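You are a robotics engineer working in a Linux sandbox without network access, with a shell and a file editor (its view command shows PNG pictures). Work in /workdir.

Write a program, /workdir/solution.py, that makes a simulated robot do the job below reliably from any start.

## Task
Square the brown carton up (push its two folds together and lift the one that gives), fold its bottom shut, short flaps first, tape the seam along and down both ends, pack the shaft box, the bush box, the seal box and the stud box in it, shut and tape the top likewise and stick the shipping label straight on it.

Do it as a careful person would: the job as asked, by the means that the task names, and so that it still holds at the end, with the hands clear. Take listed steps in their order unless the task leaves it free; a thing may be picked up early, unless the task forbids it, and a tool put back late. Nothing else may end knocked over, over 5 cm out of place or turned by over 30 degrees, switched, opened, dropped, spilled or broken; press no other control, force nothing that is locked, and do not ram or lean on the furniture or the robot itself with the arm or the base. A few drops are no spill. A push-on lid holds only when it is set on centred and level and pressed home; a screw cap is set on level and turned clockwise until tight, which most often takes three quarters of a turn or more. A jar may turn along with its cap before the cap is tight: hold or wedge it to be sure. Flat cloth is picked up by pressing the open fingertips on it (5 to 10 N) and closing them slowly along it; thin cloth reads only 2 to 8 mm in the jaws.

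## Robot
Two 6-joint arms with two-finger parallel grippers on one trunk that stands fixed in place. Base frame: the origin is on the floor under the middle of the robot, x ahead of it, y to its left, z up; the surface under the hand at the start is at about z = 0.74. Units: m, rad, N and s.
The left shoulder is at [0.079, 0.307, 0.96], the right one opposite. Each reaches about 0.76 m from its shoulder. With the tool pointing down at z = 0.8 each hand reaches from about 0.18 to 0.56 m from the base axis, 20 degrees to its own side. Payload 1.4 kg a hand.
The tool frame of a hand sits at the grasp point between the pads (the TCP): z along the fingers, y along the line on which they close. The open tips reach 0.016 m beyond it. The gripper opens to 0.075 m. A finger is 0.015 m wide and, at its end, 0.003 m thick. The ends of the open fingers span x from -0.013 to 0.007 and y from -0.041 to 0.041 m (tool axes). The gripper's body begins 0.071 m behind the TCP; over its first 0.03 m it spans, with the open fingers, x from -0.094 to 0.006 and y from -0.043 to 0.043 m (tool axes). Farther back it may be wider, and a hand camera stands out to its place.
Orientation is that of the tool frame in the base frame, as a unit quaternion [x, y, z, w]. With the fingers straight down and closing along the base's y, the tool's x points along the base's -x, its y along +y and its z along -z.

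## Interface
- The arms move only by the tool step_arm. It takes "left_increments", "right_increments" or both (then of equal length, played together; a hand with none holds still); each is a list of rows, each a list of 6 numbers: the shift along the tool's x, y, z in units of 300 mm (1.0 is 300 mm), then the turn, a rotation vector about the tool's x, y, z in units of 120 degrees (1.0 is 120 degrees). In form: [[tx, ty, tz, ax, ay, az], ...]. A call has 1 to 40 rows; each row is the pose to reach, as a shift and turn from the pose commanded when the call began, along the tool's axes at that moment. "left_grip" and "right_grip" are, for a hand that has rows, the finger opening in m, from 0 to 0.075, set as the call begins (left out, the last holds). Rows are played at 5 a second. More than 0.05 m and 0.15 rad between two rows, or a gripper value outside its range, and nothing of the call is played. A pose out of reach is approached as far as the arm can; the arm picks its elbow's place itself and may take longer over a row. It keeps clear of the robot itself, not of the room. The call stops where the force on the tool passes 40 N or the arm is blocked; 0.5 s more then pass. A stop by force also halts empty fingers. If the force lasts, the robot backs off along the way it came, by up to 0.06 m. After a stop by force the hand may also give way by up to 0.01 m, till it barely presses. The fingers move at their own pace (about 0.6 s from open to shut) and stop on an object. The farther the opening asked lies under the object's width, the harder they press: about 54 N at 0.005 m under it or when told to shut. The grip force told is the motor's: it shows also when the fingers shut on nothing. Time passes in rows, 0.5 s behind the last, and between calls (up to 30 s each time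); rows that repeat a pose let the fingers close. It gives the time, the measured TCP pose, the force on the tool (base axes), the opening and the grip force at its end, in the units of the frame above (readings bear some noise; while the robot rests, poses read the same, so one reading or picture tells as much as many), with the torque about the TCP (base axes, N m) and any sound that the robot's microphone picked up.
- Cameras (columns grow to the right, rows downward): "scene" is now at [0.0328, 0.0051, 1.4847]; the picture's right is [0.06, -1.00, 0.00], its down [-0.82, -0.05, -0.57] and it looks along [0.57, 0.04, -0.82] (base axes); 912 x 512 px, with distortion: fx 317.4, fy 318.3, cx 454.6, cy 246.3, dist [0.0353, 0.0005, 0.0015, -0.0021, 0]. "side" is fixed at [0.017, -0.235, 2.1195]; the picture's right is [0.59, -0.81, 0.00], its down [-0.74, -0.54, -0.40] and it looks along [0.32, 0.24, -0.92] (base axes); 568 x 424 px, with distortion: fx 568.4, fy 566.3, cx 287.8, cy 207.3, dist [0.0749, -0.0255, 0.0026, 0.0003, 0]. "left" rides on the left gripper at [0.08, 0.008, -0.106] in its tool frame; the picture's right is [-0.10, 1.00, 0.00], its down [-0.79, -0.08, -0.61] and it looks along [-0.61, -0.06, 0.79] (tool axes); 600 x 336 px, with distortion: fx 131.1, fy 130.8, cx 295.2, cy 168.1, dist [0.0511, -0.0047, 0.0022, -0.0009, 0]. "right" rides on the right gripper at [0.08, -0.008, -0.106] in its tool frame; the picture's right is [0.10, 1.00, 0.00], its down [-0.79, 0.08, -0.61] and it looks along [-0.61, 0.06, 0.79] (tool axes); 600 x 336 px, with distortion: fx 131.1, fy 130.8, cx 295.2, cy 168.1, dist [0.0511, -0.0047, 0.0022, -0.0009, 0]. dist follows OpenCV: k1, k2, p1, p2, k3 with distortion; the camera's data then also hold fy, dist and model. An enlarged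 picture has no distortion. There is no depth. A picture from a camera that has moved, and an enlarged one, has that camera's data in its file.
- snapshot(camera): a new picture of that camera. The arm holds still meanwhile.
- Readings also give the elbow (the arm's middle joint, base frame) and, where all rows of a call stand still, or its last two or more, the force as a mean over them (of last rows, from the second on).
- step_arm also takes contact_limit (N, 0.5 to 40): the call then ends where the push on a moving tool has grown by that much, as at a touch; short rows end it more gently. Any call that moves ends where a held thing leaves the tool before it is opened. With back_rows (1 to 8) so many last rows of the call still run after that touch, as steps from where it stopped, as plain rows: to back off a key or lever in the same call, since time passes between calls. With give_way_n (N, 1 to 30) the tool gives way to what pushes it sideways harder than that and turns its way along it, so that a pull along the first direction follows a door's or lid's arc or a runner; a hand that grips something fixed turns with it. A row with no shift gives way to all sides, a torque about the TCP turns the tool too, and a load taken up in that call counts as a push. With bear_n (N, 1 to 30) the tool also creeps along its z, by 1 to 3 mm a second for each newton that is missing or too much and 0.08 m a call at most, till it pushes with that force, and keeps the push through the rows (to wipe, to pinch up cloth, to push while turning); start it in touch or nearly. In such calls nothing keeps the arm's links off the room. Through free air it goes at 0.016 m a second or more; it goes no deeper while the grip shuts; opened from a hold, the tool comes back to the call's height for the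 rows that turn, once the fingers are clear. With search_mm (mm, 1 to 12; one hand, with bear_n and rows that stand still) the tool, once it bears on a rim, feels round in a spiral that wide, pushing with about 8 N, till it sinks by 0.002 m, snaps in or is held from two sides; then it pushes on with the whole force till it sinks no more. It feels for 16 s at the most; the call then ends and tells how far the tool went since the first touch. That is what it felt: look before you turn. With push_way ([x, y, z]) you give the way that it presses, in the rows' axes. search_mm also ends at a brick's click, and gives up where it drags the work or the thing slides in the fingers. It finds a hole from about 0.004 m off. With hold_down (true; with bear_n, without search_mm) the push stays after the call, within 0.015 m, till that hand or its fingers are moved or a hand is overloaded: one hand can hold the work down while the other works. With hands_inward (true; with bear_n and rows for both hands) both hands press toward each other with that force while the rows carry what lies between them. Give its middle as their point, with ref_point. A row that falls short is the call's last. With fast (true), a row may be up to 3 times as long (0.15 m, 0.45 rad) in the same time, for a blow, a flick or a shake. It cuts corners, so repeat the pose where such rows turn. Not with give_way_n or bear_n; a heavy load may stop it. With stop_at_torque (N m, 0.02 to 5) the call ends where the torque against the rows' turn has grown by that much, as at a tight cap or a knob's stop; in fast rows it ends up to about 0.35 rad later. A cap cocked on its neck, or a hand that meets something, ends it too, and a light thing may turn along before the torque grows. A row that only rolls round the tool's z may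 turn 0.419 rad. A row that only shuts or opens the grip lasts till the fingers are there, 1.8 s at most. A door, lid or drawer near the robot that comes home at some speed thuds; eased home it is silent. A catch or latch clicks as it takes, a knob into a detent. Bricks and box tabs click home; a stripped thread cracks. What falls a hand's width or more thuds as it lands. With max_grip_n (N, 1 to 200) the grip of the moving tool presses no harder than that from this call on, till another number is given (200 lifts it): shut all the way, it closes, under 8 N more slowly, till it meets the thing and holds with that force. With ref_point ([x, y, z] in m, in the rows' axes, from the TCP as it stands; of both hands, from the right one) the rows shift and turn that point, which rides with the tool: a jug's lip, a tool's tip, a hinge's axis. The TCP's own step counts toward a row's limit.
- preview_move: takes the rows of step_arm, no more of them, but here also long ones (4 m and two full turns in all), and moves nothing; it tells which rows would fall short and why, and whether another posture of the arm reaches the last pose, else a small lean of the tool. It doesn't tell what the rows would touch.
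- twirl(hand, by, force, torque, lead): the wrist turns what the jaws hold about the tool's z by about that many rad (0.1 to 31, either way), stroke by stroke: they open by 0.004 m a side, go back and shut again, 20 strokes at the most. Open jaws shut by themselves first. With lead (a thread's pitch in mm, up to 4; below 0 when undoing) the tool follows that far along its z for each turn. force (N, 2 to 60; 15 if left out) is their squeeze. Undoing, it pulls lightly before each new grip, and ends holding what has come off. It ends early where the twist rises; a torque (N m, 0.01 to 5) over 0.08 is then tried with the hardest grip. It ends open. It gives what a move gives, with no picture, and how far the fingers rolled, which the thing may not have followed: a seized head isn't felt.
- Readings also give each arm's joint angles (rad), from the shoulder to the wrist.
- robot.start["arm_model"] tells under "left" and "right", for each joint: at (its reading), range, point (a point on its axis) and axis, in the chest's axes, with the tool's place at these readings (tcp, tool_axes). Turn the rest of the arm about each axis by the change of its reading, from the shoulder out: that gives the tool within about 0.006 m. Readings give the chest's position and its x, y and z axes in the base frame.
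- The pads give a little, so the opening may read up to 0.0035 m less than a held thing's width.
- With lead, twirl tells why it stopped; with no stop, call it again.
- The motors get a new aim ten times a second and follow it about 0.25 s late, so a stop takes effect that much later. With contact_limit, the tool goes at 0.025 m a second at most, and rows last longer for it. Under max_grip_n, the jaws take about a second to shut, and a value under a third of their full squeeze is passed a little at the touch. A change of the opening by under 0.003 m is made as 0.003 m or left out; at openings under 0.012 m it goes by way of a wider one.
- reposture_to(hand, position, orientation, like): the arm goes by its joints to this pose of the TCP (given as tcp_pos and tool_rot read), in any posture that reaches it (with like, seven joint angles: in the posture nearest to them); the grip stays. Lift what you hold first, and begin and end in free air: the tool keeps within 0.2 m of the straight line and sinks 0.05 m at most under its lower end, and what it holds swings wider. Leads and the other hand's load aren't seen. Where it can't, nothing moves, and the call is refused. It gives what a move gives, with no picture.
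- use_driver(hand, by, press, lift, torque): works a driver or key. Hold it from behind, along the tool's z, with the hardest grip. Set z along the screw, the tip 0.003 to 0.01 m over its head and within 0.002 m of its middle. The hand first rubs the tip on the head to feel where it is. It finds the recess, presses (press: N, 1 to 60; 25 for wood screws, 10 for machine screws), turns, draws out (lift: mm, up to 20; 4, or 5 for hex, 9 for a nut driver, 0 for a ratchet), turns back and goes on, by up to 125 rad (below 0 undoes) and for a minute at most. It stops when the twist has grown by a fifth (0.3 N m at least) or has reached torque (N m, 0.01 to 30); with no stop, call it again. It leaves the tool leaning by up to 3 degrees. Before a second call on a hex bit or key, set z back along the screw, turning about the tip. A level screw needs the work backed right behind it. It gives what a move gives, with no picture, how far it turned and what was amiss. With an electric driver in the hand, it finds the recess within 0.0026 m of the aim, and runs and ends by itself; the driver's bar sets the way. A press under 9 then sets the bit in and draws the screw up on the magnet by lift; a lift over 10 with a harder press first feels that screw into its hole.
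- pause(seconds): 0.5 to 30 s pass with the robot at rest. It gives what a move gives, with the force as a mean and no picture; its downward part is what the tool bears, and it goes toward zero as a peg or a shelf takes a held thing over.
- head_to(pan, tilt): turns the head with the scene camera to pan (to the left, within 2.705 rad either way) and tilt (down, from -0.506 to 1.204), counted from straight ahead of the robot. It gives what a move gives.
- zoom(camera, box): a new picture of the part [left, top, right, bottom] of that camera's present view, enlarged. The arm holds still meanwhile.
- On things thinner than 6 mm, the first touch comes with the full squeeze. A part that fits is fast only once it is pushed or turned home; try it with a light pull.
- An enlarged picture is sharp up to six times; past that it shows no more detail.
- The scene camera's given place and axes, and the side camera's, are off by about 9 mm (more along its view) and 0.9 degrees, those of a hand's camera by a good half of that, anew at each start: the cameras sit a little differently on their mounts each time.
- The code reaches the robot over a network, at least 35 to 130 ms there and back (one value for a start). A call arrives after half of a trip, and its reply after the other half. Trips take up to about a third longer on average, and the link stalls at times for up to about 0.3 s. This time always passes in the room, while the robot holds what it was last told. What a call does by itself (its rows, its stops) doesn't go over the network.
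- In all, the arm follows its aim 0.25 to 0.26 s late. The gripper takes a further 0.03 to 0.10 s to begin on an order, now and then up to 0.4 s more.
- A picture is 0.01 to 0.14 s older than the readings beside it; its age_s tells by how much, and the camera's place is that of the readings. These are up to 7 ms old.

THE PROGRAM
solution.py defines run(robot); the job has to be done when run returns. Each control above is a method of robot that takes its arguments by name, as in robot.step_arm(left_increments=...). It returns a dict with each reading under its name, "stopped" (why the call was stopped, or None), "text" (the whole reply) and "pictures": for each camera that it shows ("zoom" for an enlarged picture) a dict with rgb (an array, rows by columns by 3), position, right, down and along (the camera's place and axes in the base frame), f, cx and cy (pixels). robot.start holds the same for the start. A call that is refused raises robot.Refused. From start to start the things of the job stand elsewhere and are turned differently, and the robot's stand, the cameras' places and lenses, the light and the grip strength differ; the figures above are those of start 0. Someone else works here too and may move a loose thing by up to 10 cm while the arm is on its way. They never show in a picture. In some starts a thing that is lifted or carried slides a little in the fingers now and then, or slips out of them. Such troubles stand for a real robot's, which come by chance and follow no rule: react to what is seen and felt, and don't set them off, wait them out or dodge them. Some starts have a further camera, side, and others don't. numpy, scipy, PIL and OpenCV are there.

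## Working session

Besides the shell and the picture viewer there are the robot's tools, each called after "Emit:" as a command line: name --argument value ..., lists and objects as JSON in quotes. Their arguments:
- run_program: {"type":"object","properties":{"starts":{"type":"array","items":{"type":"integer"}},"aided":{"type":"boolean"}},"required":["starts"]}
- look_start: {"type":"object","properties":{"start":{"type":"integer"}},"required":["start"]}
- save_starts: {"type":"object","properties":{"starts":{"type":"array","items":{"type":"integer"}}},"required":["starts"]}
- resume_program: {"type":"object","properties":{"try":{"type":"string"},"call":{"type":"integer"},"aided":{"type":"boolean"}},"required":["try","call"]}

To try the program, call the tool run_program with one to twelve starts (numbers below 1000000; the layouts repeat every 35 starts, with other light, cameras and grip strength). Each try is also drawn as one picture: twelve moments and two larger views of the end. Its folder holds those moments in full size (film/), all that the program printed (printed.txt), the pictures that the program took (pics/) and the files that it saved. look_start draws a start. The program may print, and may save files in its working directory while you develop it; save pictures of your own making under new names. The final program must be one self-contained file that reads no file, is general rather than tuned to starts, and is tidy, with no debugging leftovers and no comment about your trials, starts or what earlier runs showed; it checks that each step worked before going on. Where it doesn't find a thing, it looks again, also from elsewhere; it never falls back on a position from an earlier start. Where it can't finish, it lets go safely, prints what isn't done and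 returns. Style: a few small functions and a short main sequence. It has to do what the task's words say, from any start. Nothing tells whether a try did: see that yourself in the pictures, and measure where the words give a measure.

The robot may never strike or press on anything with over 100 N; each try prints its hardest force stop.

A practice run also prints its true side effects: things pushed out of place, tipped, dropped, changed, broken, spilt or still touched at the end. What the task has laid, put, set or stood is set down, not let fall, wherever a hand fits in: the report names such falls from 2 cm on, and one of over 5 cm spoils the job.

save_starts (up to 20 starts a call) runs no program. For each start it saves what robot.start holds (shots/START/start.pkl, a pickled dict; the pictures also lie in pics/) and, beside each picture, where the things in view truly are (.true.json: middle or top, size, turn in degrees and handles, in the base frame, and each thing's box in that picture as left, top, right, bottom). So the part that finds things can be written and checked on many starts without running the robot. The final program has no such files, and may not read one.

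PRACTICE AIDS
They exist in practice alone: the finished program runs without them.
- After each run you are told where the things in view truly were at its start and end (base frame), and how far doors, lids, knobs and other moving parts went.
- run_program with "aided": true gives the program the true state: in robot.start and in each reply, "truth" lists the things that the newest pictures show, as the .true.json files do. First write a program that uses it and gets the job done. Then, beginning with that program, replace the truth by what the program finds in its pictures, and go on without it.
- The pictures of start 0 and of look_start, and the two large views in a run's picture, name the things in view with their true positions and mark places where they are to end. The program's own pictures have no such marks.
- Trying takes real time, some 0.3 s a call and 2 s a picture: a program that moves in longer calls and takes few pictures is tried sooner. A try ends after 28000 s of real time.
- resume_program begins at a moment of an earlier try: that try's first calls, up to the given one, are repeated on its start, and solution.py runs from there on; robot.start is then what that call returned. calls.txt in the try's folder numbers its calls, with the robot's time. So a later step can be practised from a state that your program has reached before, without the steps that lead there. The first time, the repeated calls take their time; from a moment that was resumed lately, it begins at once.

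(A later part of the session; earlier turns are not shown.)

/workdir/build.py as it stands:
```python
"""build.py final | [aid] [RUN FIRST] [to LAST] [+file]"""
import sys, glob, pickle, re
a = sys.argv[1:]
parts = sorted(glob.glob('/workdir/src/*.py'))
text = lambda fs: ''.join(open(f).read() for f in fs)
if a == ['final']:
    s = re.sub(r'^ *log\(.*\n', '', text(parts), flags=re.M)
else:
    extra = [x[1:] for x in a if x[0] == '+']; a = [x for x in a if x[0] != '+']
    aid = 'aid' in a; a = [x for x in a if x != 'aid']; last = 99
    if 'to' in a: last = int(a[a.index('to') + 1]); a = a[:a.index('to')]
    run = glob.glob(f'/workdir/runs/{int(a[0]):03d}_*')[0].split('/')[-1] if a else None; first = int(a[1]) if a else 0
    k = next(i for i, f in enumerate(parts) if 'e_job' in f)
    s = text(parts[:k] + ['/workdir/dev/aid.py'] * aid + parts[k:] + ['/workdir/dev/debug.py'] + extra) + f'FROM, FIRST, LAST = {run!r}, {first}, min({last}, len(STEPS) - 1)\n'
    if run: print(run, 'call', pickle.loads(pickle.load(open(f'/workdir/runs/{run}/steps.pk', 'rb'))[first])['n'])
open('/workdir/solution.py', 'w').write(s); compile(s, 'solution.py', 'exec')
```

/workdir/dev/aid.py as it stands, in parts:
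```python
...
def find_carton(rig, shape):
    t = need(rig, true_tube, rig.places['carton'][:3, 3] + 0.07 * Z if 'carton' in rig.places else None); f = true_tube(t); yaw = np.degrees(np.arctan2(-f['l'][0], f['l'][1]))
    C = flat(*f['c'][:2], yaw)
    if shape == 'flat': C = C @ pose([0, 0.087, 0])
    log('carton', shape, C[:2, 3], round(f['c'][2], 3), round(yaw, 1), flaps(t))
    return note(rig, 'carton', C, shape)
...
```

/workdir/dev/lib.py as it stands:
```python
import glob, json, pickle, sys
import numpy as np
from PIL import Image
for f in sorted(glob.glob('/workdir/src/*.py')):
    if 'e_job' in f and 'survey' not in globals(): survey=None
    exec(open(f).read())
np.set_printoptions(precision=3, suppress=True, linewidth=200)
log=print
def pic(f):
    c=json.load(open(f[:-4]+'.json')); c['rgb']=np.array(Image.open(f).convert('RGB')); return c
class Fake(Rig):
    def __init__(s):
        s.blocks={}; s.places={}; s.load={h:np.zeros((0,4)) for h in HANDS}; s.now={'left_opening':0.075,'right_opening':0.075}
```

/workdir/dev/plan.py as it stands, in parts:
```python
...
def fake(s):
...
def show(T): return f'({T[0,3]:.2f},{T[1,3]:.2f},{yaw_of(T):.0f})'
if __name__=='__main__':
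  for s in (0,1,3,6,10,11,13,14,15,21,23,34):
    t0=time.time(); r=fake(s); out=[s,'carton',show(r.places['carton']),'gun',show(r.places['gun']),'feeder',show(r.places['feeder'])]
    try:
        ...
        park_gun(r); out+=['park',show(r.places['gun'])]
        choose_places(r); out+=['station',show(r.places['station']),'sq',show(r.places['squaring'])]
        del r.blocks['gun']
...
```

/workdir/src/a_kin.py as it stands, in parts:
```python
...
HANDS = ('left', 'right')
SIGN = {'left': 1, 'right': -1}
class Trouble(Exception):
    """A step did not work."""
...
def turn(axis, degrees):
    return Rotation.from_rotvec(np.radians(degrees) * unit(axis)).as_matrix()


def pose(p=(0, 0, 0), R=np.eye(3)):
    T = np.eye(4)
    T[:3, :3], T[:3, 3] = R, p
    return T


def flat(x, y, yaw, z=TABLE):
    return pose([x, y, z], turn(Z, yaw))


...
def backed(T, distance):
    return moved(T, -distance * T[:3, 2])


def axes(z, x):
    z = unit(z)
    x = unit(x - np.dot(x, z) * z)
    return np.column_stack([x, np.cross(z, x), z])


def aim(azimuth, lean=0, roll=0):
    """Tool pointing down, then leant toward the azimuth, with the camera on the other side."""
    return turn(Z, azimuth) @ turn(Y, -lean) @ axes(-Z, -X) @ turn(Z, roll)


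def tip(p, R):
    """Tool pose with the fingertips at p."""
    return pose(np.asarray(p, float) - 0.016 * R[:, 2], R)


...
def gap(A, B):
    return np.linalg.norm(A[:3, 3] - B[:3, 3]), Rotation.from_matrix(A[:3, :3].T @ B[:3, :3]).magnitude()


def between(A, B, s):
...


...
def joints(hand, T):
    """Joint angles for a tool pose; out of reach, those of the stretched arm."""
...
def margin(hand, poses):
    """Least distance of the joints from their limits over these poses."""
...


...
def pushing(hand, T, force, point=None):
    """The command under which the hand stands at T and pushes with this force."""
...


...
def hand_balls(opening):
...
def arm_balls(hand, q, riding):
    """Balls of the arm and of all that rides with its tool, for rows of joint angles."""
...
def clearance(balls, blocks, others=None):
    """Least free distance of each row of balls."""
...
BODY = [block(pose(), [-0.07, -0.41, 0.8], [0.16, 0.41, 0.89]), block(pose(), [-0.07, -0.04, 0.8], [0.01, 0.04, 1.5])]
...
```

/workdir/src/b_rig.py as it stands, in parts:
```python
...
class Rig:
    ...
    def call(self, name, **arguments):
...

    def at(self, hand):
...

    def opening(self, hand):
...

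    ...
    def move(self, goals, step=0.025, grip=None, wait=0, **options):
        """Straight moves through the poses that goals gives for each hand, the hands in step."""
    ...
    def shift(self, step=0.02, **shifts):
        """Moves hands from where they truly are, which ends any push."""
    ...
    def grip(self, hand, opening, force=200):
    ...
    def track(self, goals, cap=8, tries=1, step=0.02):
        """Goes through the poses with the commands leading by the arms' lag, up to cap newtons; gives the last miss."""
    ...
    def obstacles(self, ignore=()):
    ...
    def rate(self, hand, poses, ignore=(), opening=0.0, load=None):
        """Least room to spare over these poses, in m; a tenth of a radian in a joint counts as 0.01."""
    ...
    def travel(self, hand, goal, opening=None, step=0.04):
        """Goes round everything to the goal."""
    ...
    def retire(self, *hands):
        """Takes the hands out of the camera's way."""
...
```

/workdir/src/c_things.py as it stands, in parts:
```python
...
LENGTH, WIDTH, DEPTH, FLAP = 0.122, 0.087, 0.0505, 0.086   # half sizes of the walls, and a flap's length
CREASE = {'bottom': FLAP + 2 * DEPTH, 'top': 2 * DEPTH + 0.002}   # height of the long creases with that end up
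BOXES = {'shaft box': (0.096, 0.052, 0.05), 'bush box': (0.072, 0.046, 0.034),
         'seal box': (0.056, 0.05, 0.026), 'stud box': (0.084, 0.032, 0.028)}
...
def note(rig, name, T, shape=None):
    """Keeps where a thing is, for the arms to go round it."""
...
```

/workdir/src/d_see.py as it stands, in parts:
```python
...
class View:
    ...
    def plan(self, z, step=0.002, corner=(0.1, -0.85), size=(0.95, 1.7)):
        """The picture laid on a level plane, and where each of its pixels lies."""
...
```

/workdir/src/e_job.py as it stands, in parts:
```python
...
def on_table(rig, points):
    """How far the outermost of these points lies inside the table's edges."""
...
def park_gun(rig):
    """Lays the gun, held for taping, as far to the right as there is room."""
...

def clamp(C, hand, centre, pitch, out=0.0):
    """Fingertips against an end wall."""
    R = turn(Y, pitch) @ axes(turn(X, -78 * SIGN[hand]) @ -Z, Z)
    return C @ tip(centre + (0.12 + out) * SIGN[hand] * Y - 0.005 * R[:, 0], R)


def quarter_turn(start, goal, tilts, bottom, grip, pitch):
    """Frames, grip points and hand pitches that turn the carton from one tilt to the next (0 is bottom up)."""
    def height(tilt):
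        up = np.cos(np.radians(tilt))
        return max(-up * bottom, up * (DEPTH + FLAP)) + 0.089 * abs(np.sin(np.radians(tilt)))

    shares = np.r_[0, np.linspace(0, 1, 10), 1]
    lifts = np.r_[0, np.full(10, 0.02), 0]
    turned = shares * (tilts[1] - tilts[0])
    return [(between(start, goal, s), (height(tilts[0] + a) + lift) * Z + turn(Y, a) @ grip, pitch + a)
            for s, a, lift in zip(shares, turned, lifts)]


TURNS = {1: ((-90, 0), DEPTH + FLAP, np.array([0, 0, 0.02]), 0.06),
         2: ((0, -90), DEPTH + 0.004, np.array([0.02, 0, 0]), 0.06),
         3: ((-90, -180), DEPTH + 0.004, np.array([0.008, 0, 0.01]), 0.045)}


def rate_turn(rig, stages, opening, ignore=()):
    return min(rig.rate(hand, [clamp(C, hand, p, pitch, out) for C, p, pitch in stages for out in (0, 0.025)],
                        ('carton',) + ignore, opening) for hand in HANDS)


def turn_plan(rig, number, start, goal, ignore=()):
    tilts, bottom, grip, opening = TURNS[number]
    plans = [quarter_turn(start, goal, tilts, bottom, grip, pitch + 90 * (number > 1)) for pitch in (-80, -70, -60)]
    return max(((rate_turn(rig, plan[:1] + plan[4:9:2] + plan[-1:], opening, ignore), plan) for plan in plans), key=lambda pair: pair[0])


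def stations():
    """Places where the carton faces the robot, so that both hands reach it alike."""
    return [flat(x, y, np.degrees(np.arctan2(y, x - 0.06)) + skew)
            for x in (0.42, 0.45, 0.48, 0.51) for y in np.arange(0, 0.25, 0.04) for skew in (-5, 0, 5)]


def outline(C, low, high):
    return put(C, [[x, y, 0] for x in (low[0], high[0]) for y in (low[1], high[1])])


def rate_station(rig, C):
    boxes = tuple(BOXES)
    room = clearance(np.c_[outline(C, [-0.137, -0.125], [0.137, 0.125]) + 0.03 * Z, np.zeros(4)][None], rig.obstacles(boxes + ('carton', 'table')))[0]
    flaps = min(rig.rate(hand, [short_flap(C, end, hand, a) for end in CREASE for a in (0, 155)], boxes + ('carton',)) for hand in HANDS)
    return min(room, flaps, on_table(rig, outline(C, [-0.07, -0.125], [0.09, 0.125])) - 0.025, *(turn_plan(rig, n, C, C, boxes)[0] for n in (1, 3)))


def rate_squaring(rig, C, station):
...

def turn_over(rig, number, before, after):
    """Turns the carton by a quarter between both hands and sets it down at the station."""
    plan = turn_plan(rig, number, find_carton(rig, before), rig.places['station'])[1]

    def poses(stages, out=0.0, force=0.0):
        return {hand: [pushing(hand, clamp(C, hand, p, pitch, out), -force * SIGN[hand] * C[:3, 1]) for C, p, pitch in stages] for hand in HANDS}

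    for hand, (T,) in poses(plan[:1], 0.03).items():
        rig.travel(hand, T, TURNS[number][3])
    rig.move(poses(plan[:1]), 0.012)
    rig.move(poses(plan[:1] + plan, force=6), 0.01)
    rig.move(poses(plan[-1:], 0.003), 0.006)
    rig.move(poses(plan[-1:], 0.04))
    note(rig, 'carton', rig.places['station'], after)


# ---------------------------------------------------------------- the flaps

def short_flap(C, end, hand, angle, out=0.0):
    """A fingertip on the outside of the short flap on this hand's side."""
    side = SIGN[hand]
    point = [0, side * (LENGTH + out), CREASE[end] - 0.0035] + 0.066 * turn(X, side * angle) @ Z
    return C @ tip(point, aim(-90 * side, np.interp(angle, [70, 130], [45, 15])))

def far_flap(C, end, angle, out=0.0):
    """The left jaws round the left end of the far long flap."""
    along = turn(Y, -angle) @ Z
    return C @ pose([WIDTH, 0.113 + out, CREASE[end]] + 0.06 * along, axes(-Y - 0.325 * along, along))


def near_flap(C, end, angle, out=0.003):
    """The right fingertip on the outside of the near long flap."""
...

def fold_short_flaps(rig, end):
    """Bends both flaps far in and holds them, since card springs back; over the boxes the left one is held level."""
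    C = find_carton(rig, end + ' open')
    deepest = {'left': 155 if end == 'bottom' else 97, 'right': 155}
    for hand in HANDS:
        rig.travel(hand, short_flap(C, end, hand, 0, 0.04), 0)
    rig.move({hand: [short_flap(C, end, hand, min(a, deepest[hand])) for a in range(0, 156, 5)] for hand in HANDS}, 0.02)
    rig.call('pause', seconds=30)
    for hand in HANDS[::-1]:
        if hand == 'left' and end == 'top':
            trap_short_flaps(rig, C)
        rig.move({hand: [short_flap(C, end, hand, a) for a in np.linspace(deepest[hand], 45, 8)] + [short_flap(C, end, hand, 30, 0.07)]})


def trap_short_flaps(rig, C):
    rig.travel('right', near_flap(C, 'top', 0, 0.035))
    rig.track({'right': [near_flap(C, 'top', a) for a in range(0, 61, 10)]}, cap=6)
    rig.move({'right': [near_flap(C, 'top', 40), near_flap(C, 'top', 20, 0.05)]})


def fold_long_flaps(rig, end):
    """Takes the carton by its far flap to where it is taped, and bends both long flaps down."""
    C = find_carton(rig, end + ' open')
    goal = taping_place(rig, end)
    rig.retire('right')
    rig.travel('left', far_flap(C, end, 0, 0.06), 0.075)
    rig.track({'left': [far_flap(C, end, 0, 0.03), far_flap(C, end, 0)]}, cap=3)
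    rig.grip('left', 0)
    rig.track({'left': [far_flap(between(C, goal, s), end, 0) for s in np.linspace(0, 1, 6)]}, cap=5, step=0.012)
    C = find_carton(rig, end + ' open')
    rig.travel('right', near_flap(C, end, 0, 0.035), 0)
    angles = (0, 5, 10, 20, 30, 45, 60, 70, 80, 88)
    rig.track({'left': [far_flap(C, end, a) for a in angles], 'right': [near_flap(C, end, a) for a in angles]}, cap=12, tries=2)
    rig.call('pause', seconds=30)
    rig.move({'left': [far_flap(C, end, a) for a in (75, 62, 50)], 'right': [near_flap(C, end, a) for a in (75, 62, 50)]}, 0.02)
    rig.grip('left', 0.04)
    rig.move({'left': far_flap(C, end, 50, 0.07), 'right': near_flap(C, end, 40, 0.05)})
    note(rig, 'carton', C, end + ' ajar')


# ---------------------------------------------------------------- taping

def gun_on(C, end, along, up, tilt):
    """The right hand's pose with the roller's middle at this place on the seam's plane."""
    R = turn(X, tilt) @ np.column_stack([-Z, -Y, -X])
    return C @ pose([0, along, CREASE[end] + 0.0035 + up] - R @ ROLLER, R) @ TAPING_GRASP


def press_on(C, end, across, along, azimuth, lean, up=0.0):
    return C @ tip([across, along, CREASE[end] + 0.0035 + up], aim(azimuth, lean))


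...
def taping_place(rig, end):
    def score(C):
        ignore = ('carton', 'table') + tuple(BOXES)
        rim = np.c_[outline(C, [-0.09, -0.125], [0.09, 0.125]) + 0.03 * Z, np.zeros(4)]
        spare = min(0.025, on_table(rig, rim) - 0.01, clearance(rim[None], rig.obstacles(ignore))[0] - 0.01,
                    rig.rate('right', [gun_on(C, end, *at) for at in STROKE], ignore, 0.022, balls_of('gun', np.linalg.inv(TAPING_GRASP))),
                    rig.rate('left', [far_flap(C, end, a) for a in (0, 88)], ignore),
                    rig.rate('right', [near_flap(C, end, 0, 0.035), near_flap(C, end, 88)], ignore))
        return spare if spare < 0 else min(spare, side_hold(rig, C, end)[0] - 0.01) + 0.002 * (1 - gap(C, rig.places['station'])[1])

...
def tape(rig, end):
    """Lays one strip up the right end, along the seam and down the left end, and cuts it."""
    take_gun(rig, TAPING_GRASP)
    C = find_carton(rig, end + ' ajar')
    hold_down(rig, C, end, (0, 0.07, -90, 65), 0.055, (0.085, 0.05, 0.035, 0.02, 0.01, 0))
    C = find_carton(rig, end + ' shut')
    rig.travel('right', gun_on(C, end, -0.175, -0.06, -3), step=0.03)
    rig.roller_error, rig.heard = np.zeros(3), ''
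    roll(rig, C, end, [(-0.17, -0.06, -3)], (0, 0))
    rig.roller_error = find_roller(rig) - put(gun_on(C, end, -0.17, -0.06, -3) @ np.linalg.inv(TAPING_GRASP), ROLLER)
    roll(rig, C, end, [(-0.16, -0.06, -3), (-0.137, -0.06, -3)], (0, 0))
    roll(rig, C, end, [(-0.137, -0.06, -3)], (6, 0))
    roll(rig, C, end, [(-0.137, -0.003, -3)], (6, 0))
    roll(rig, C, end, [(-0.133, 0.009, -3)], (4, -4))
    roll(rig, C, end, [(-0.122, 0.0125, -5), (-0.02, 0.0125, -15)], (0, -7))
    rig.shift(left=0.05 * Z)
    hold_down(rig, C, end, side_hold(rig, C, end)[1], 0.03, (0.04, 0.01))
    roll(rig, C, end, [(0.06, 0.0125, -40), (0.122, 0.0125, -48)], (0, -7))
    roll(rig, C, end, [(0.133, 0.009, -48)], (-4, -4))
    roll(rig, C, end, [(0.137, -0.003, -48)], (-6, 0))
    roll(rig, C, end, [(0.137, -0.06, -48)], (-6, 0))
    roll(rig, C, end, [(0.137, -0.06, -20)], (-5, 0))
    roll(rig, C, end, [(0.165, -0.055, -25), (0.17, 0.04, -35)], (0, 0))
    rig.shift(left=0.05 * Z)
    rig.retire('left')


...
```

```bash
cd /workdir && cat > /tmp/t1.py <<'E'
exec(open('/workdir/dev/plan.py').read().split("if __name__")[0])
def ff(C,end,phi,flip,y):
    return C @ pose([WIDTH, y, CREASE[end]+0.072], axes(turn(X,-phi)@-Z, flip*Y))
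ST=(flat(.45,0,0),flat(.42,.12,13),flat(.51,0,0),flat(.48,.08,10),flat(.45,.08,20)); G=(flat(.46,.02,55),flat(.49,.0,55),flat(.52,.02,45),flat(.43,.02,55))
for end in ('bottom','top'):
 for flip in (1,-1):
  for y in (0.1,0.05):
   for phi in (0,20,35,50,65):
    a=np.array([margin('left',ff(C,end,phi,flip,y)) for C in ST+G])
    if a[[0,1,3,4,5,6]].min()>-0.05: print(end,flip,y,phi,a.round(2))
def lf(C,end,hand,angle,az,lean,y=0,out=.003):
    s=-SIGN[hand]
    return C@tip([-s*WIDTH,y,CREASE[end]]+turn(Y,s*angle)@[-s*out,0,0.072],aim(az,lean))
for end in ('bottom','top'):
  for az in (-180,-160,-140,-120):
    for l0,l1 in ((75,45),(50,30),(35,20)):
     for y in (0.04,):
      print(end,az,l0,l1,np.array([[margin('left',lf(C,end,'left',a,az,np.interp(a,[0,90],[l0,l1]),y,o)) for a,o in ((0,.035),(88,0))] for C in G]).round(2).ravel())
  for lean in (30,45,55,65): print(' hold',lean,np.array([margin('left',press_on(C,end,0,0.07,-90,lean,up)) for C in G for up in (0,.085)]).round(2))
  print(' near',np.array([margin('right',near_flap(C,end,a)) for C in G for a in (0,88)]).round(2))
E
python3 /tmp/t1.py | sed 's/np.float64//g'
```

```text
bottom 1 0.1 65 [ 0.35  0.39 -0.2   0.37  0.48  0.72  0.84  0.97  0.63]
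bottom 1 0.05 65 [ 0.46  0.44 -0.2   0.45  0.55  0.88  1.02  1.03  0.78]
top 1 0.1 35 [ 0.27  0.53 -0.2   0.35  0.67  1.06  1.11  0.97  0.95]
top 1 0.1 50 [ 0.48  0.63 -0.2   0.52  0.74  0.77  0.9   1.1   0.66]
top 1 0.1 65 [ 0.42  0.41 -0.2   0.42  0.48  0.5   0.64  0.89  0.4 ]
top 1 0.05 35 [ 0.09  0.59 -0.2   0.36  0.69  1.09  1.04  0.87  1.13]
top 1 0.05 50 [ 0.51  0.7  -0.2   0.62  0.78  0.96  1.12  1.15  0.84]
top 1 0.05 65 [ 0.46  0.44 -0.18  0.45  0.55  0.69  0.84  1.03  0.58]
bottom -180 75 45 [-1.18 -0.22 -1.14 -0.41 -1.2  -0.57 -1.19 -0.05]
bottom -180 50 30 [-0.75 -0.05 -0.71 -0.32 -0.79 -0.42 -0.77  0.08]
bottom -180 35 20 [-0.59  0.02 -0.55 -0.28 -0.61 -0.34 -0.61  0.13]
bottom -160 75 45 [-0.91  0.36 -0.82  0.27 -1.04 -0.32 -0.85  0.46]
bottom -160 50 30 [-0.49  0.29 -0.43  0.16 -0.58 -0.25 -0.31  0.38]
bottom -160 35 20 [-0.41  0.21 -0.36  0.04 -0.45 -0.23 -0.24  0.3 ]
bottom -140 75 45 [ 0.24  0.83  0.25  0.79 -0.46  0.37  0.24  0.85]
bottom -140 50 30 [ 0.27  0.56  0.2   0.48 -0.25  0.16  0.35  0.63]
bottom -140 35 20 [ 0.07  0.38 -0.2   0.25 -0.24 -0.2   0.19  0.46]
bottom -120 75 45 [0.49 1.06 0.53 1.06 0.34 0.87 0.49 1.07]
bottom -120 50 30 [0.78 0.76 0.76 0.69 0.05 0.49 0.82 0.81]
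bottom -120 35 20 [ 0.42  0.5   0.34  0.4  -0.2   0.19  0.49  0.57]
 hold 30 [0.9  0.56 0.86 0.51 0.8  0.45 0.92 0.58]
 hold 45 [0.95 0.98 1.1  0.97 1.2  0.92 0.86 0.97]
 hold 55 [0.74 1.01 0.88 1.14 0.98 1.22 0.66 0.93]
 hold 65 [0.55 0.79 0.68 0.91 0.79 1.01 0.47 0.72]
 near [0.38 0.86 0.33 0.75 0.55 0.78 0.4  0.91]
top -180 75 45 [-1.04  0.12 -1.01 -0.08 -1.08 -0.42 -1.04  0.17]
top -180 50 30 [-0.61  0.29 -0.57  0.13 -0.67 -0.27 -0.63  0.35]
top -180 35 20 [-0.45  0.35 -0.42  0.2  -0.49 -0.2  -0.2   0.44]
top -160 75 45 [-0.76  0.62 -0.68  0.57 -0.91 -0.02 -0.45  0.66]
top -160 50 30 [-0.06  0.6  -0.29  0.49 -0.45  0.12  0.09  0.68]
top -160 35 20 [ 0.05  0.53 -0.22  0.41 -0.32  0.14  0.18  0.61]
top -140 75 45 [ 0.24  0.84  0.25  0.85 -0.31  0.68  0.24  0.85]
top -140 50 30 [ 0.6   0.87  0.56  0.79 -0.2   0.51  0.68  0.94]
top -140 35 20 [ 0.45  0.69  0.36  0.59 -0.2   0.38  0.53  0.76]
top -120 75 45 [0.49 1.   0.53 1.06 0.34 0.9  0.49 0.88]
top -120 50 30 [0.84 1.07 0.86 1.   0.6  0.8  0.85 1.12]
top -120 35 20 [0.76 0.81 0.7  0.72 0.13 0.56 0.82 0.87]
 hold 30 [1.08 0.9  1.17 0.85 1.11 0.8  0.97 0.91]
 hold 45 [0.76 0.95 0.92 1.1  1.02 1.21 0.66 0.86]
 hold 55 [0.57 0.74 0.72 0.88 0.83 0.99 0.47 0.66]
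 hold 65 [0.42 0.55 0.57 0.69 0.68 0.79 0.32 0.47]
 near [0.38 0.9  0.33 0.86 0.55 0.97 0.4  0.91]
```

```bash
cd /workdir && python3 - <<'E'
s=open('src/e_job.py').read()
a=s.index('def far_flap'); b=s.index('def fold_short_flaps')
s=s[:a]+'''def long_flap(C, end, hand, angle, out=0.003):
    """A fingertip on the outside of a long flap: the left one on the far flap, the right one on the near flap."""
    side = SIGN[hand]
    point = [side * WIDTH, side * 0.035, CREASE[end]] + turn(Y, -side * angle) @ [side * out, 0, 0.072]
    azimuth, leans = (-125, [50, 35]) if hand == 'left' else (15, [65, 40])
    return C @ tip(point, aim(azimuth, np.interp(angle, [0, 90], leans)))


def flap_pinch(C, end):
    """The left jaws round the free edge of the upright far flap."""
    return C @ pose([WIDTH, 0.06, CREASE[end] + 0.073], aim(-90, 62 if end == 'bottom' else 48))


'''+s[b:]
a=s.index('def trap_short_flaps'); b=s.index('# ---------------------------------------------------------------- taping')
s=s[:a]+'''def trap_short_flaps(rig, C):
    rig.travel('right', long_flap(C, 'top', 'right', 0, 0.035))
    rig.track({'right': [long_flap(C, 'top', 'right', a) for a in range(0, 61, 10)]}, cap=6)
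    rig.move({'right': [long_flap(C, 'top', 'right', 40), long_flap(C, 'top', 'right', 20, 0.05)]})


def swing_to(rig, end, goal):
    """Slides and turns the open carton by its far flap."""
    for _ in range(3):
        C = find_carton(rig, end + ' open')
        distance, angle = gap(C, goal)
        if distance < 0.015 and angle < 0.08:
            break
        rig.travel('left', backed(flap_pinch(C, end), 0.075), 0.07)
        rig.track({'left': [backed(flap_pinch(C, end), 0.045), flap_pinch(C, end)]}, cap=3)
        rig.grip('left', 0)
        rig.track({'left': [flap_pinch(between(C, goal, s), end) for s in (0.2, 0.4, 0.6, 0.8, 1, 1)]}, cap=6, step=0.012)
        rig.grip('left', 0.05)
        rig.shift(left=-0.08 * rig.at('left')[:3, 2])
        note(rig, 'carton', goal, end + ' open')
    return find_carton(rig, end + ' open')


def fold_long_flaps(rig, end):
    """Turns the carton to where it is taped, and bends both long flaps down."""
    rig.retire('right')
    C = swing_to(rig, end, taping_place(rig, end))
    for hand in HANDS[::-1]:
        rig.travel(hand, long_flap(C, end, hand, 0, 0.035), 0)
    for hand in HANDS[::-1]:
        rig.track({hand: [long_flap(C, end, hand, a) for a in (0, 10, 20, 30, 45, 60, 70, 80, 88, 88)]}, cap=10)
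    rig.call('pause', seconds=30)
    rig.move({hand: [long_flap(C, end, hand, a) for a in (75, 62, 50)] + [long_flap(C, end, hand, 35, 0.05)] for hand in HANDS}, 0.02)
    note(rig, 'carton', C, end + ' ajar')


'''+s[b:]
s=s.replace('''                    rig.rate('left', [far_flap(C, end, a) for a in (0, 88)], ignore),
                    rig.rate('right', [near_flap(C, end, 0, 0.035), near_flap(C, end, 88)], ignore))''',
'''                    rig.rate('left', flap_pinch(C, end), ignore),
                    *(rig.rate(hand, [long_flap(C, end, hand, 0, 0.035), long_flap(C, end, hand, 88)], ignore) for hand in HANDS))''')
s=s.replace('''    return min(room, flaps, on_table(rig, outline(C, [-0.07''','''    flaps = min(flaps, rig.rate('left', [flap_pinch(C, end) for end in CREASE], boxes + ('carton',)))
    return min(room, flaps, on_table(rig, outline(C, [-0.07''')
s=s.replace("(0, 0.07, -90, 65), 0.055","(0, 0.07, -90, 60), 0.055")
open('src/e_job.py','w').write(s)
s=open('dev/plan.py').read()
s=s.replace("(0,1,3,6,10,11,13,14,15,21,23,34)","(0,1,3,6,10,11,13,14,15,23,34)").replace("r=fake(s); out","log=lambda *a:0\n    try: r=fake(s)\n    except KeyError as e: print(s,e); continue\n    out")
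open('dev/plan.py','w').write(s)
E
python3 dev/plan.py
```

```text
0 carton (0.42,0.20,22) gun (0.50,-0.16,14) feeder (0.46,-0.35,-29) lean 0 turn (0.45,0.02,-50) park (0.40,-0.48,165) station (0.42,0.12,13) sq (0.38,0.16,19) tape (0.45,-0.03,55) (0.45,-0.03,45) 5.2s
1 carton (0.46,0.05,-2) gun (0.53,-0.33,7) feeder (0.57,-0.51,14) lean 0 turn (0.41,-0.14,-60) park (0.37,-0.57,75) station (0.45,0.00,0) sq (0.44,0.07,11) tape (0.51,-0.03,55) (0.51,0.03,55) 4.8s
3 carton (0.43,0.15,12) gun (0.47,-0.23,4) feeder (0.50,-0.45,-7) lean 0 turn (0.43,-0.04,-40) park (0.34,-0.63,105) station (0.45,0.00,0) sq (0.44,0.07,11) tape (0.48,-0.03,55) (0.48,0.03,55) 5.6s
6 carton (0.36,0.22,-14) gun (0.46,-0.20,8) feeder (0.33,-0.38,22) lean 0 turn (0.31,0.10,-50) park (0.37,-0.54,180) station (0.48,0.04,5) sq (0.44,0.07,11) tape (0.42,-0.03,55) (0.45,-0.03,45) 5.2s
10 carton (0.51,0.15,0) gun (0.53,-0.25,2) feeder (0.49,-0.41,0) lean 0 turn (0.46,-0.04,-50) park (0.37,-0.63,75) station (0.48,0.04,5) sq (0.44,0.07,11) tape (0.51,-0.03,55) (0.51,0.03,55) 5.0s
11 carton (0.36,0.13,32) gun (0.49,-0.28,5) feeder (0.36,-0.46,15) lean 0 turn (0.43,-0.04,-50) park (0.37,-0.63,180) station (0.45,0.00,0) sq (0.44,0.07,11) tape (0.42,-0.03,55) (0.45,-0.03,45) 5.7s
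13 carton (0.51,0.20,-12) gun (0.59,-0.17,-4) feeder (0.58,-0.35,23) lean 15 turn (0.41,0.02,-40) park (0.37,-0.51,75) station (0.45,0.04,1) sq (0.44,0.13,11) tape (0.51,-0.03,55) (0.51,0.03,55) 5.2s
14 carton (0.44,0.19,-27) gun (0.44,-0.16,-6) feeder (0.32,-0.36,9) lean 0 turn (0.35,0.08,-40) park (0.37,-0.54,180) station (0.48,0.04,5) sq (0.44,0.07,11) tape (0.42,-0.03,55) (0.45,-0.03,45) 5.5s
15 carton (0.41,0.25,0) gun (0.43,-0.15,2) feeder (0.39,-0.31,0) lean 0 turn (0.36,0.06,-40) park (0.40,-0.48,180) FAIL there is no room 2.8s
23 carton (0.54,0.22,2) gun (0.58,-0.15,-3) feeder (0.52,-0.32,-12) lean 15 turn (0.50,0.02,-30) park (0.43,-0.48,180) FAIL there is no room 2.8s
34 carton (0.52,0.25,2) gun (0.39,-0.15,0) feeder (0.49,-0.32,28) lean 0 turn (0.47,0.05,-30) park (0.43,-0.48,180) station (0.42,0.12,13) sq (0.38,0.16,19) tape (0.42,-0.03,55) (0.48,0.03,55) 5.9s
```

```bash
cd /workdir && cat > /tmp/t1.py <<'E'
exec(open('/workdir/dev/plan.py').read().split("if __name__")[0])
boxes=tuple(BOXES)
for s in (15,23):
  rig=fake(s); del rig.blocks['gun']
  def set_down(rig,hand,name,grasp,place): note(rig,name,place)
  park_gun(rig)
  rows=[]
  for C in stations():
    room = clearance(np.c_[outline(C, [-0.137, -0.125], [0.137, 0.125]) + 0.03 * Z, np.zeros(4)][None], rig.obstacles(boxes + ('carton', 'table')))[0]
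    c=[room]+[rig.rate(hand, [short_flap(C, end, hand, a) for end in CREASE for a in (0, 155)], boxes + ('carton',)) for hand in HANDS]+[rig.rate('left', [flap_pinch(C, end) for end in CREASE], boxes + ('carton',)),
      on_table(rig, outline(C, [-0.07, -0.125], [0.09, 0.125])) - 0.025]+[turn_plan(rig, n, C, C, boxes)[0] for n in (1, 3)]
    c=[x+1 if x<-.5 else x for x in c]
    rows.append((min(c),show(C),np.round(c,3)))
  rows.sort(key=lambda x:-x[0])
  for x in rows[:8]: print(x[1],x[2])
  C=flat(*eval(rows[0][1]))
  for n in (1,3):
    for C_,p,pitch in turn_plan(rig,n,C,C,boxes)[1][::3]:
      print(n,p,pitch,[(round(margin(h,clamp(C,h,p,pitch,o)),2),{k:round(float(clearance(arm_balls(h,joints(h,clamp(C,h,p,pitch,o)),hand_balls(.05)),v)[0]),3) for k,v in {**rig.blocks,'body':BODY}.items() if k not in boxes+('carton',) and clearance(arm_balls(h,joints(h,clamp(C,h,p,pitch,o)),hand_balls(.05)),v)[0]<.015}) for h in HANDS for o in (0.025,)])
E
python3 /tmp/t1.py | sed 's/np.float64//g'
```

```text
table 0.2200000000000001 [-0.562  0.722] leaflet 0.7120000000000005 -0.06999999999999929 0.3540000000000011
(0.45,0.08,12) [ 0.102  0.04   0.002  0.051  0.111  0.003 -0.003]
(0.45,0.00,5) [ 0.112  0.04   0.016  0.054  0.124 -0.002 -0.004]
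(0.42,0.12,13) [ 0.102  0.033  0.015  0.048  0.078  0.004 -0.008]
(0.42,0.04,11) [ 0.105  0.04   0.013  0.055  0.082 -0.013 -0.012]
(0.48,0.00,5) [ 0.09   0.038  0.003  0.034  0.154 -0.019 -0.007]
(0.42,0.16,19) [ 0.095  0.031 -0.02   0.048  0.068  0.     0.   ]
(0.42,0.20,24) [ 0.089  0.027 -0.02   0.047  0.06  -0.02  -0.02 ]
(0.42,0.24,29) [ 0.085  0.023 -0.02   0.046  0.054 -0.02  -0.02 ]
1 [0.    0.    0.109] -80.0 [((0.07), {}), ((0.09), {'feeder': 0.015})]
1 [0.007 0.    0.169] -60.0 [((0.09), {}), ((0.1), {})]
1 [0.015 0.    0.195] -30.0 [((0.15), {}), ((0.15), {})]
1 [0.02  0.    0.173] 0.0 [((0.2), {}), ((0.11), {})]
3 [0.008 0.    0.099] 10.0 [((0.22), {}), ((0.11), {})]
3 [0.004 0.    0.134] -10.0 [((0.18), {}), ((0.18), {})]
3 [-0.003  0.     0.132] -40.0 [((0.13), {}), ((0.13), {})]
3 [-0.008  0.     0.099] -70.0 [((0.08), {}), ((0.09), {})]
table 0.2724960000000001 [-0.55  0.73] leaflet 0.7920000000000006 -0.05399999999999927 0.3660000000000011
(0.42,0.12,13) [ 0.102  0.033  0.015  0.048  0.025  0.004 -0.003]
(0.45,0.00,5) [ 0.146  0.04   0.016  0.054  0.072 -0.002 -0.004]
(0.45,0.08,12) [ 0.134  0.04   0.002  0.051  0.059 -0.004 -0.003]
(0.42,0.04,11) [ 0.105  0.04   0.013  0.055  0.029 -0.013 -0.012]
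(0.48,0.00,5) [ 0.146  0.038  0.003  0.034  0.102 -0.019 -0.007]
(0.42,0.16,19) [ 0.095  0.031 -0.02   0.048  0.016  0.     0.   ]
(0.42,0.20,24) [ 0.089  0.027 -0.02   0.047  0.008 -0.02  -0.02 ]
(0.42,0.24,29) [ 0.085  0.023 -0.02   0.046  0.001 -0.02  -0.02 ]
1 [0.    0.    0.109] -70.0 [((0.05), {}), ((0.16), {})]
1 [0.007 0.    0.169] -50.0 [((0.12), {}), ((0.17), {})]
1 [0.015 0.    0.195] -20.0 [((0.22), {}), ((0.17), {})]
1 [0.02  0.    0.173] 10.0 [((0.11), {}), ((0.18), {})]
3 [0.008 0.    0.099] 20.0 [((0.22), {}), ((0.18), {'feeder': 0.014})]
3 [0.004 0.    0.134] 0.0 [((0.28), {}), ((0.17), {})]
3 [-0.003  0.     0.132] -30.0 [((0.19), {}), ((0.17), {})]
3 [-0.008  0.     0.099] -60.0 [((0.09), {}), ((0.16), {'feeder': 0.012})]
```

```bash
cd /workdir && python3 - <<'E'
s=open('src/e_job.py').read()
a=s.index('def clamp'); b=s.index('def stations')
s=s[:a]+'''def clamp(C, hand, centre, pitch, slant, out=0.0):
    """Fingertips against an end wall; the hand is rolled by pitch and stands off square toward slant."""
    off = turn(Y, pitch + slant) @ turn(X, -78 * SIGN[hand]) @ turn(Y, -slant)
    R = off @ axes(-Z, SIGN[hand] * -Y) if False else axes(turn(Y, pitch + slant) @ turn(X, -78 * SIGN[hand]) @ -Z, turn(Y, pitch) @ Z)
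    return C @ tip(centre + (0.12 + out) * SIGN[hand] * Y - 0.005 * R[:, 0], R)


def quarter_turn(number, start, goal):
    """Frames, grip points and angles by which the carton is turned from one tilt to the next (0 is bottom up)."""
    tilts, bottom, grip, _ = TURNS[number]

    def height(tilt):
        up = np.cos(np.radians(tilt))
        return max(-up * bottom, up * (DEPTH + FLAP)) + 0.089 * abs(np.sin(np.radians(tilt)))

    shares = np.r_[0, np.linspace(0, 1, 10), 1]
    lifts = np.r_[0, np.full(10, 0.02), 0]
    turned = shares * (tilts[1] - tilts[0])
    return [(between(start, goal, s), (height(tilts[0] + a) + lift) * Z + turn(Y, a) @ grip, a + 90 * (number > 1))
            for s, a, lift in zip(shares, turned, lifts)]


TURNS = {1: ((-90, 0), DEPTH + FLAP, np.array([0, 0, 0.02]), 0.06),
         2: ((0, -90), DEPTH + 0.004, np.array([0.02, 0, 0]), 0.06),
         3: ((-90, -180), DEPTH + 0.004, np.array([0.008, 0, 0.01]), 0.045)}


def turn_plan(rig, number, start, goal, ignore=()):
    """The room that a quarter turn leaves, and each hand's best roll and slant for it."""
    stages, plan, spare = quarter_turn(number, start, goal), {}, 1

    def rate(hand, pitch, slant):
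        poses = [clamp(C, hand, p, a + pitch, slant) for C, p, a in stages[:1] + stages[4:9:2] + stages[-1:]]
        poses += [clamp(C, hand, p, a + pitch, slant, 0.025) for C, p, a in stages[::len(stages) - 1]]
        return rig.rate(hand, poses, ('carton',) + ignore, TURNS[number][3])

    for hand in HANDS:
        room, plan[hand] = max((rate(hand, *option), option) for option in OPTIONS)
        spare = min(spare, room)
    return spare, plan


OPTIONS = [(pitch, slant) for pitch in (-85, -70, -55) for slant in (0,)]


'''+s[b:]
s=s.replace('''    off = turn(Y, pitch + slant) @ turn(X, -78 * SIGN[hand]) @ turn(Y, -slant)
    R = off @ axes(-Z, SIGN[hand] * -Y) if False else axes''','''    R = axes''')
open('src/e_job.py','w').write(s)
E
cat > /tmp/t1.py <<'E'
exec(open('/workdir/dev/plan.py').read().split("if __name__")[0])
boxes=tuple(BOXES)
rig=fake(15); del rig.blocks['gun']
def set_down(rig,hand,name,grasp,place): note(rig,name,place)
park_gun(rig)
OPTIONS=[(p,s) for p in range(-135,1,15) for s in range(-60,61,15)]
for C in (flat(.45,0,0),flat(.45,.08,12),flat(.42,.12,13),flat(.42,.12,18),flat(.48,.1,13),flat(.45,.16,20),flat(.45,.12,0)):
    print(show(C),[(round(a,3),b) for a,b in (turn_plan(rig,n,C,C,boxes) for n in (1,2,3))])
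E
python3 /tmp/t1.py | sed 's/np.float64//g'
```

```text
table 0.2200000000000001 [-0.562  0.722] leaflet 0.7120000000000005 -0.06999999999999929 0.3540000000000011
(0.45,0.00,0) [((-0.003), {'left': (-135, 60), 'right': (-105, 30)}), ((-0.003), {'left': (-135, 60), 'right': (-105, 30)}), ((-0.031), {'left': (-75, 15), 'right': (-135, 60)})]
(0.45,0.08,12) [((0.007), {'left': (-105, 45), 'right': (-105, 15)}), ((0.007), {'left': (-105, 45), 'right': (-105, 15)}), ((-0.017), {'left': (-120, 60), 'right': (-135, 45)})]
(0.42,0.12,13) [((0.005), {'left': (-45, -15), 'right': (-135, 45)}), ((0.005), {'left': (-45, -15), 'right': (-135, 45)}), ((0.007), {'left': (-90, 30), 'right': (-120, 45)})]
(0.42,0.12,18) [((0.007), {'left': (-45, 0), 'right': (-90, 0)}), ((0.007), {'left': (-45, 0), 'right': (-90, 0)}), ((-0.003), {'left': (-90, 45), 'right': (-105, 15)})]
(0.48,0.10,13) [((0.003), {'left': (-30, -30), 'right': (-75, -15)}), ((0.003), {'left': (-30, -30), 'right': (-75, -15)}), ((-0.024), {'left': (-90, 30), 'right': (-75, -15)})]
(0.45,0.16,20) [((-1.009), {'left': (-45, -15), 'right': (-105, -15)}), ((-1.009), {'left': (-45, -15), 'right': (-105, -15)}), ((-0.013), {'left': (-75, 15), 'right': (-90, -15)})]
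(0.45,0.12,0) [((-1.033), {'left': (-15, -60), 'right': (-135, 60)}), ((-1.033), {'left': (-15, -60), 'right': (-135, 60)}), ((-1.027), {'left': (-15, -60), 'right': (-120, 60)})]
```

```bash
cd /workdir && python3 - <<'E'
s=open('src/e_job.py').read()
a=s.index('def clamp'); b=s.index('def outline')
s=s[:a]+'''def clamp(C, hand, centre, pitch, out=0.0):
    """Fingertips against an end wall."""
    R = turn(Y, pitch) @ axes(turn(X, -78 * SIGN[hand]) @ -Z, Z)
    return C @ tip(centre + (0.12 + out) * SIGN[hand] * Y - 0.005 * R[:, 0], R)


# For each quarter turn: the tilts (0 is bottom up), how far the bottom reaches, the grip point and the jaws' opening.
TURNS = {1: ((-90, 0), DEPTH + FLAP, np.array([0, 0, 0.02]), 0.05),
         2: ((0, -90), DEPTH + 0.004, np.array([0.02, 0, 0]), 0.05),
         3: ((-90, -180), DEPTH + 0.004, np.array([0.02, 0, 0.01]), 0.035)}


def quarter_turn(number, start, goal):
    """Frames, grip points and angles by which the carton is turned."""
    tilts, bottom, grip, _ = TURNS[number]

    def height(tilt):
        up = np.cos(np.radians(tilt))
        return max(-up * bottom, up * (DEPTH + FLAP)) + 0.089 * abs(np.sin(np.radians(tilt)))

    shares = np.r_[0, np.linspace(0, 1, 10), 1]
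    lifts = np.r_[0, np.full(10, 0.02), 0]
    turned = shares * (tilts[1] - tilts[0])
    return [(between(start, goal, s), (height(tilts[0] + a) + lift) * Z + turn(Y, a) @ grip, a + 90 * (number > 1))
            for s, a, lift in zip(shares, turned, lifts)]


def turn_plan(rig, number, start, goal, ignore=()):
    """The room that a quarter turn leaves, and each hand's best roll for it."""
    stages, rolls, spare = quarter_turn(number, start, goal), {}, 1

    def rate(hand, roll):
        poses = [clamp(C, hand, p, a + roll) for C, p, a in stages[4:9:2]]
        poses += [clamp(C, hand, p, a + roll, out) for C, p, a in (stages[0], stages[-1]) for out in (0, 0.02)]
        return rig.rate(hand, poses, ('carton',) + ignore, TURNS[number][3])

    for hand in HANDS[::-1]:
        room, rolls[hand] = max((rate(hand, roll), roll) for roll in (-90, -75, -60, -45))
        spare = min(spare, room)
        if spare < -0.01:
            break
    return spare, rolls


def stations():
    """Places where the carton faces the robot, so that both hands reach it alike."""
    return [flat(x, y, np.degrees(np.arctan2(y, x - 0.06)) + skew)
            for x in (0.39, 0.42, 0.45, 0.48) for y in np.arange(0, 0.21, 0.03) for skew in (-6, -3, 0, 3)]


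'''+s[b:]
a=s.index('def turn_over'); b=s.index('# ---------------------------------------------------------------- the flaps')
s=s[:a]+'''def turn_over(rig, number, before, after):
    """Turns the carton by a quarter between both hands and sets it down at the station."""
    start = find_carton(rig, before)
    spare, rolls = turn_plan(rig, number, start, rig.places['station'])
    log('turn', number, spare, rolls)
    if spare < -0.01:
        raise Trouble('the carton stands where it cannot be turned')
    plan = quarter_turn(number, start, rig.places['station'])

    def poses(stages, out=0.0, force=0.0):
        return {hand: [pushing(hand, clamp(C, hand, p, a + rolls[hand], out), -force * SIGN[hand] * C[:3, 1]) for C, p, a in stages] for hand in HANDS}

    for hand, (T,) in poses(plan[:1], 0.02).items():
        rig.travel(hand, T, TURNS[number][3])
    rig.move(poses(plan[:1]), 0.012)
    rig.move(poses(plan[:1] + plan, force=6), 0.01)
    rig.move(poses(plan[-1:], 0.003), 0.006)
    rig.move(poses(plan[-1:], 0.025))
    note(rig, 'carton', rig.places['station'], after)


'''+s[b:]
open('src/e_job.py','w').write(s)
s=open('dev/plan.py').read()
s=s.replace("out+=['station',show(r.places['station']),'sq',show(r.places['squaring'])]","out+=['station',show(r.places['station']),round(rate_station(r,r.places['station']),3),'sq',show(r.places['squaring']),round(rate_squaring(r,r.places['squaring'],r.places['station']),3)]")
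open('dev/plan.py','w').write(s)
E
python3 dev/plan.py
```

```text
0 carton (0.42,0.20,22) gun (0.50,-0.16,14) feeder (0.46,-0.35,-29) lean 0 turn (0.45,0.02,-50) park (0.40,-0.48,165) station (0.42,0.12,15) 0.004 sq (0.38,0.16,19) 0.01 tape (0.45,-0.03,55) (0.45,-0.03,45) 4.8s
1 carton (0.46,0.05,-2) gun (0.53,-0.33,7) feeder (0.57,-0.51,14) lean 0 turn (0.41,-0.14,-60) park (0.37,-0.57,75) station (0.45,0.00,0) 0.011 sq (0.47,0.04,3) 0.009 tape (0.51,-0.03,55) (0.51,0.03,55) 4.6s
3 carton (0.43,0.15,12) gun (0.47,-0.23,4) feeder (0.50,-0.45,-7) lean 0 turn (0.43,-0.04,-40) park (0.34,-0.63,105) station (0.45,0.00,0) 0.011 sq (0.38,0.13,11) 0.01 tape (0.48,-0.03,55) (0.48,0.03,55) 5.6s
6 carton (0.36,0.22,-14) gun (0.46,-0.20,8) feeder (0.33,-0.38,22) lean 0 turn (0.31,0.10,-50) park (0.37,-0.54,180) station (0.48,0.03,4) 0.011 sq (0.44,0.07,11) 0.008 tape (0.42,-0.03,55) (0.45,-0.03,45) 5.6s
10 carton (0.51,0.15,0) gun (0.53,-0.25,2) feeder (0.49,-0.41,0) lean 0 turn (0.46,-0.04,-50) park (0.37,-0.63,75) station (0.48,0.03,4) 0.011 sq (0.44,0.07,11) 0.008 tape (0.51,-0.03,55) (0.51,0.03,55) 5.2s
11 carton (0.36,0.13,32) gun (0.49,-0.28,5) feeder (0.36,-0.46,15) lean 0 turn (0.43,-0.04,-50) park (0.37,-0.63,180) station (0.45,0.00,0) 0.011 sq (0.38,0.13,11) 0.01 tape (0.42,-0.03,55) (0.45,-0.03,45) 6.1s
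13 carton (0.51,0.20,-12) gun (0.59,-0.17,-4) feeder (0.58,-0.35,23) lean 15 turn (0.41,0.02,-40) park (0.37,-0.51,75) station (0.45,0.06,9) 0.008 sq (0.41,0.13,11) 0.008 tape (0.51,-0.03,55) (0.51,0.03,55) 5.3s
14 carton (0.44,0.19,-27) gun (0.44,-0.16,-6) feeder (0.32,-0.36,9) lean 0 turn (0.35,0.08,-40) park (0.37,-0.54,180) station (0.48,0.03,4) 0.011 sq (0.44,0.07,11) 0.008 tape (0.42,-0.03,55) (0.45,-0.03,45) 5.9s
15 carton (0.41,0.25,0) gun (0.43,-0.15,2) feeder (0.39,-0.31,0) lean 0 turn (0.36,0.06,-40) park (0.40,-0.48,180) station (0.39,0.12,17) 0.004 sq (0.41,0.16,11) 0.01 tape (0.42,-0.03,55) (0.48,0.03,55) 5.7s
23 carton (0.54,0.22,2) gun (0.58,-0.15,-3) feeder (0.52,-0.32,-12) lean 15 turn (0.50,0.02,-30) park (0.43,-0.48,180) station (0.39,0.03,-1) 0.004 sq (0.41,0.16,11) 0.005 tape (0.48,-0.03,55) (0.48,0.03,55) 5.2s
34 carton (0.52,0.25,2) gun (0.39,-0.15,0) feeder (0.49,-0.32,28) lean 0 turn (0.47,0.05,-30) park (0.43,-0.48,180) station (0.42,0.12,12) 0.004 sq (0.38,0.16,19) 0.005 tape (0.42,-0.03,55) (0.48,0.03,55) 5.6s
```

```bash
cd /workdir && python3 build.py aid
```

```text
(no output)
```

Emit:
run_program --starts '[1]' --aided true

```text
start 1: the program ran to its end; ended at 9 s after 9 calls; force stops 0; side effects: none; picture: runs/065_start1/film.png
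truly, at the start (base frame, m): shaft box middle [0.628, 0.256, 0.765], turned 17.0 degrees; brown carton inside top [0.418, 0.046, 0.828], turned -92.0 degrees; bush box middle [0.725, 0.146, 0.757], turned -41.0 degrees; seal box middle [0.431, 0.351, 0.753], turned 72.0 degrees; stud box middle [0.412, 0.238, 0.754], turned 120.0 degrees; shipping label middle [0.54, -0.516, 0.815], turned -76.0 degrees; brown carton back bottom flap middle [0.363, -0.122, 0.752], turned to 0.0 degrees (shut 90.0, open 0.0); brown carton back wall middle [0.457, -0.125, 0.752], turned to 178.0 degrees (shut 90.0, open 0.0); brown carton left bottom flap middle [0.374, 0.083, 0.749], turned to 0.0 degrees (shut 90.0, open 0.0); brown carton front bottom flap middle [0.369, 0.048, 0.742], turned to 0.0 degrees (shut 90.0, open 0.0); brown carton left wall middle [0.464, 0.08, 0.749], turned to 2.0 degrees (shut 90.0, open 0.0); brown carton back top flap middle [0.55, -0.128, 0.752], turned to 0.0 degrees (shut 90.0, open 0.0); brown carton left top flap middle [0.553, 0.077, 0.749], turned to 0.0 degrees (shut 90.0, open 0.0); brown carton front top flap middle [0.556, 0.042, 0.742], turned to 0.0 degrees (shut 90.0, open 0.0); red tape gun middle [0.53, -0.33, 0.769], turned 7.0 degrees
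truly, at the end (base frame, m): shaft box middle [0.628, 0.256, 0.765], turned 17.0 degrees; brown carton inside top [0.418, 0.046, 0.828], turned -92.0 degrees; bush box middle [0.725, 0.146, 0.757], turned -41.0 degrees; seal box middle [0.431, 0.351, 0.753], turned 72.0 degrees; stud box middle [0.412, 0.238, 0.754], turned 120.0 degrees; shipping label middle [0.54, -0.516, 0.815], turned -76.0 degrees
truly, parts that move: brown carton back bottom flap turns from 90 (shut) to 0 (open) degrees: 0 at the start, 0 to 0 on the way, 0 at the end; brown carton back wall turns from 90 (shut) to 0 (open) degrees: 178 at the start, 178 to 178 on the way, 178 at the end; brown carton left bottom flap turns from 90 (shut) to 0 (open) degrees: 0 at the start, 0 to 0 on the way, 0 at the end; brown carton front bottom flap turns from 90 (shut) to 0 (open) degrees: 0 at the start, 0 to 0 on the way, 0 at the end; brown carton left wall turns from 90 (shut) to 0 (open) degrees: 2 at the start, 2 to 2 on the way, 2 at the end; brown carton back top flap turns from 90 (shut) to 0 (open) degrees: 0 at the start, 0 to 0 on the way, 0 at the end; brown carton left top flap turns from 90 (shut) to 0 (open) degrees: 0 at the start, 0 to 0 on the way, 0 at the end; brown carton front top flap turns from 90 (shut) to 0 (open) degrees: 0 at the start, 0 to 0 on the way, 0 at the end
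```

```bash
cd /workdir; cat $(ls -d runs/* | tail -1)/o.txt
```

```text
== 0 looking over the table: call 0 t 0 cpu 0
table 0.3200000000000002 [-0.718  0.57 ] leaflet 0.7560000000000006 -0.17799999999999938 0.23388000000000086
Traceback (most recent call last):
  File "solution.py", line 1164, in run
    try: step(rig)
         ~~~~^^^^^
  File "solution.py", line 534, in survey
    rig.places['gun home'] = find_gun(rig); find_carton(rig, 'flat')
                             ~~~~~~~~^^^^^
  File "solution.py", line 538, in find_gun
    return note(rig, 'gun', true_pose(t['red tape gun'])) if 'red tape gun' in t else rig.places['gun']
                                                                                      ~~~~~~~~~~^^^^^^^
KeyError: 'gun'
```

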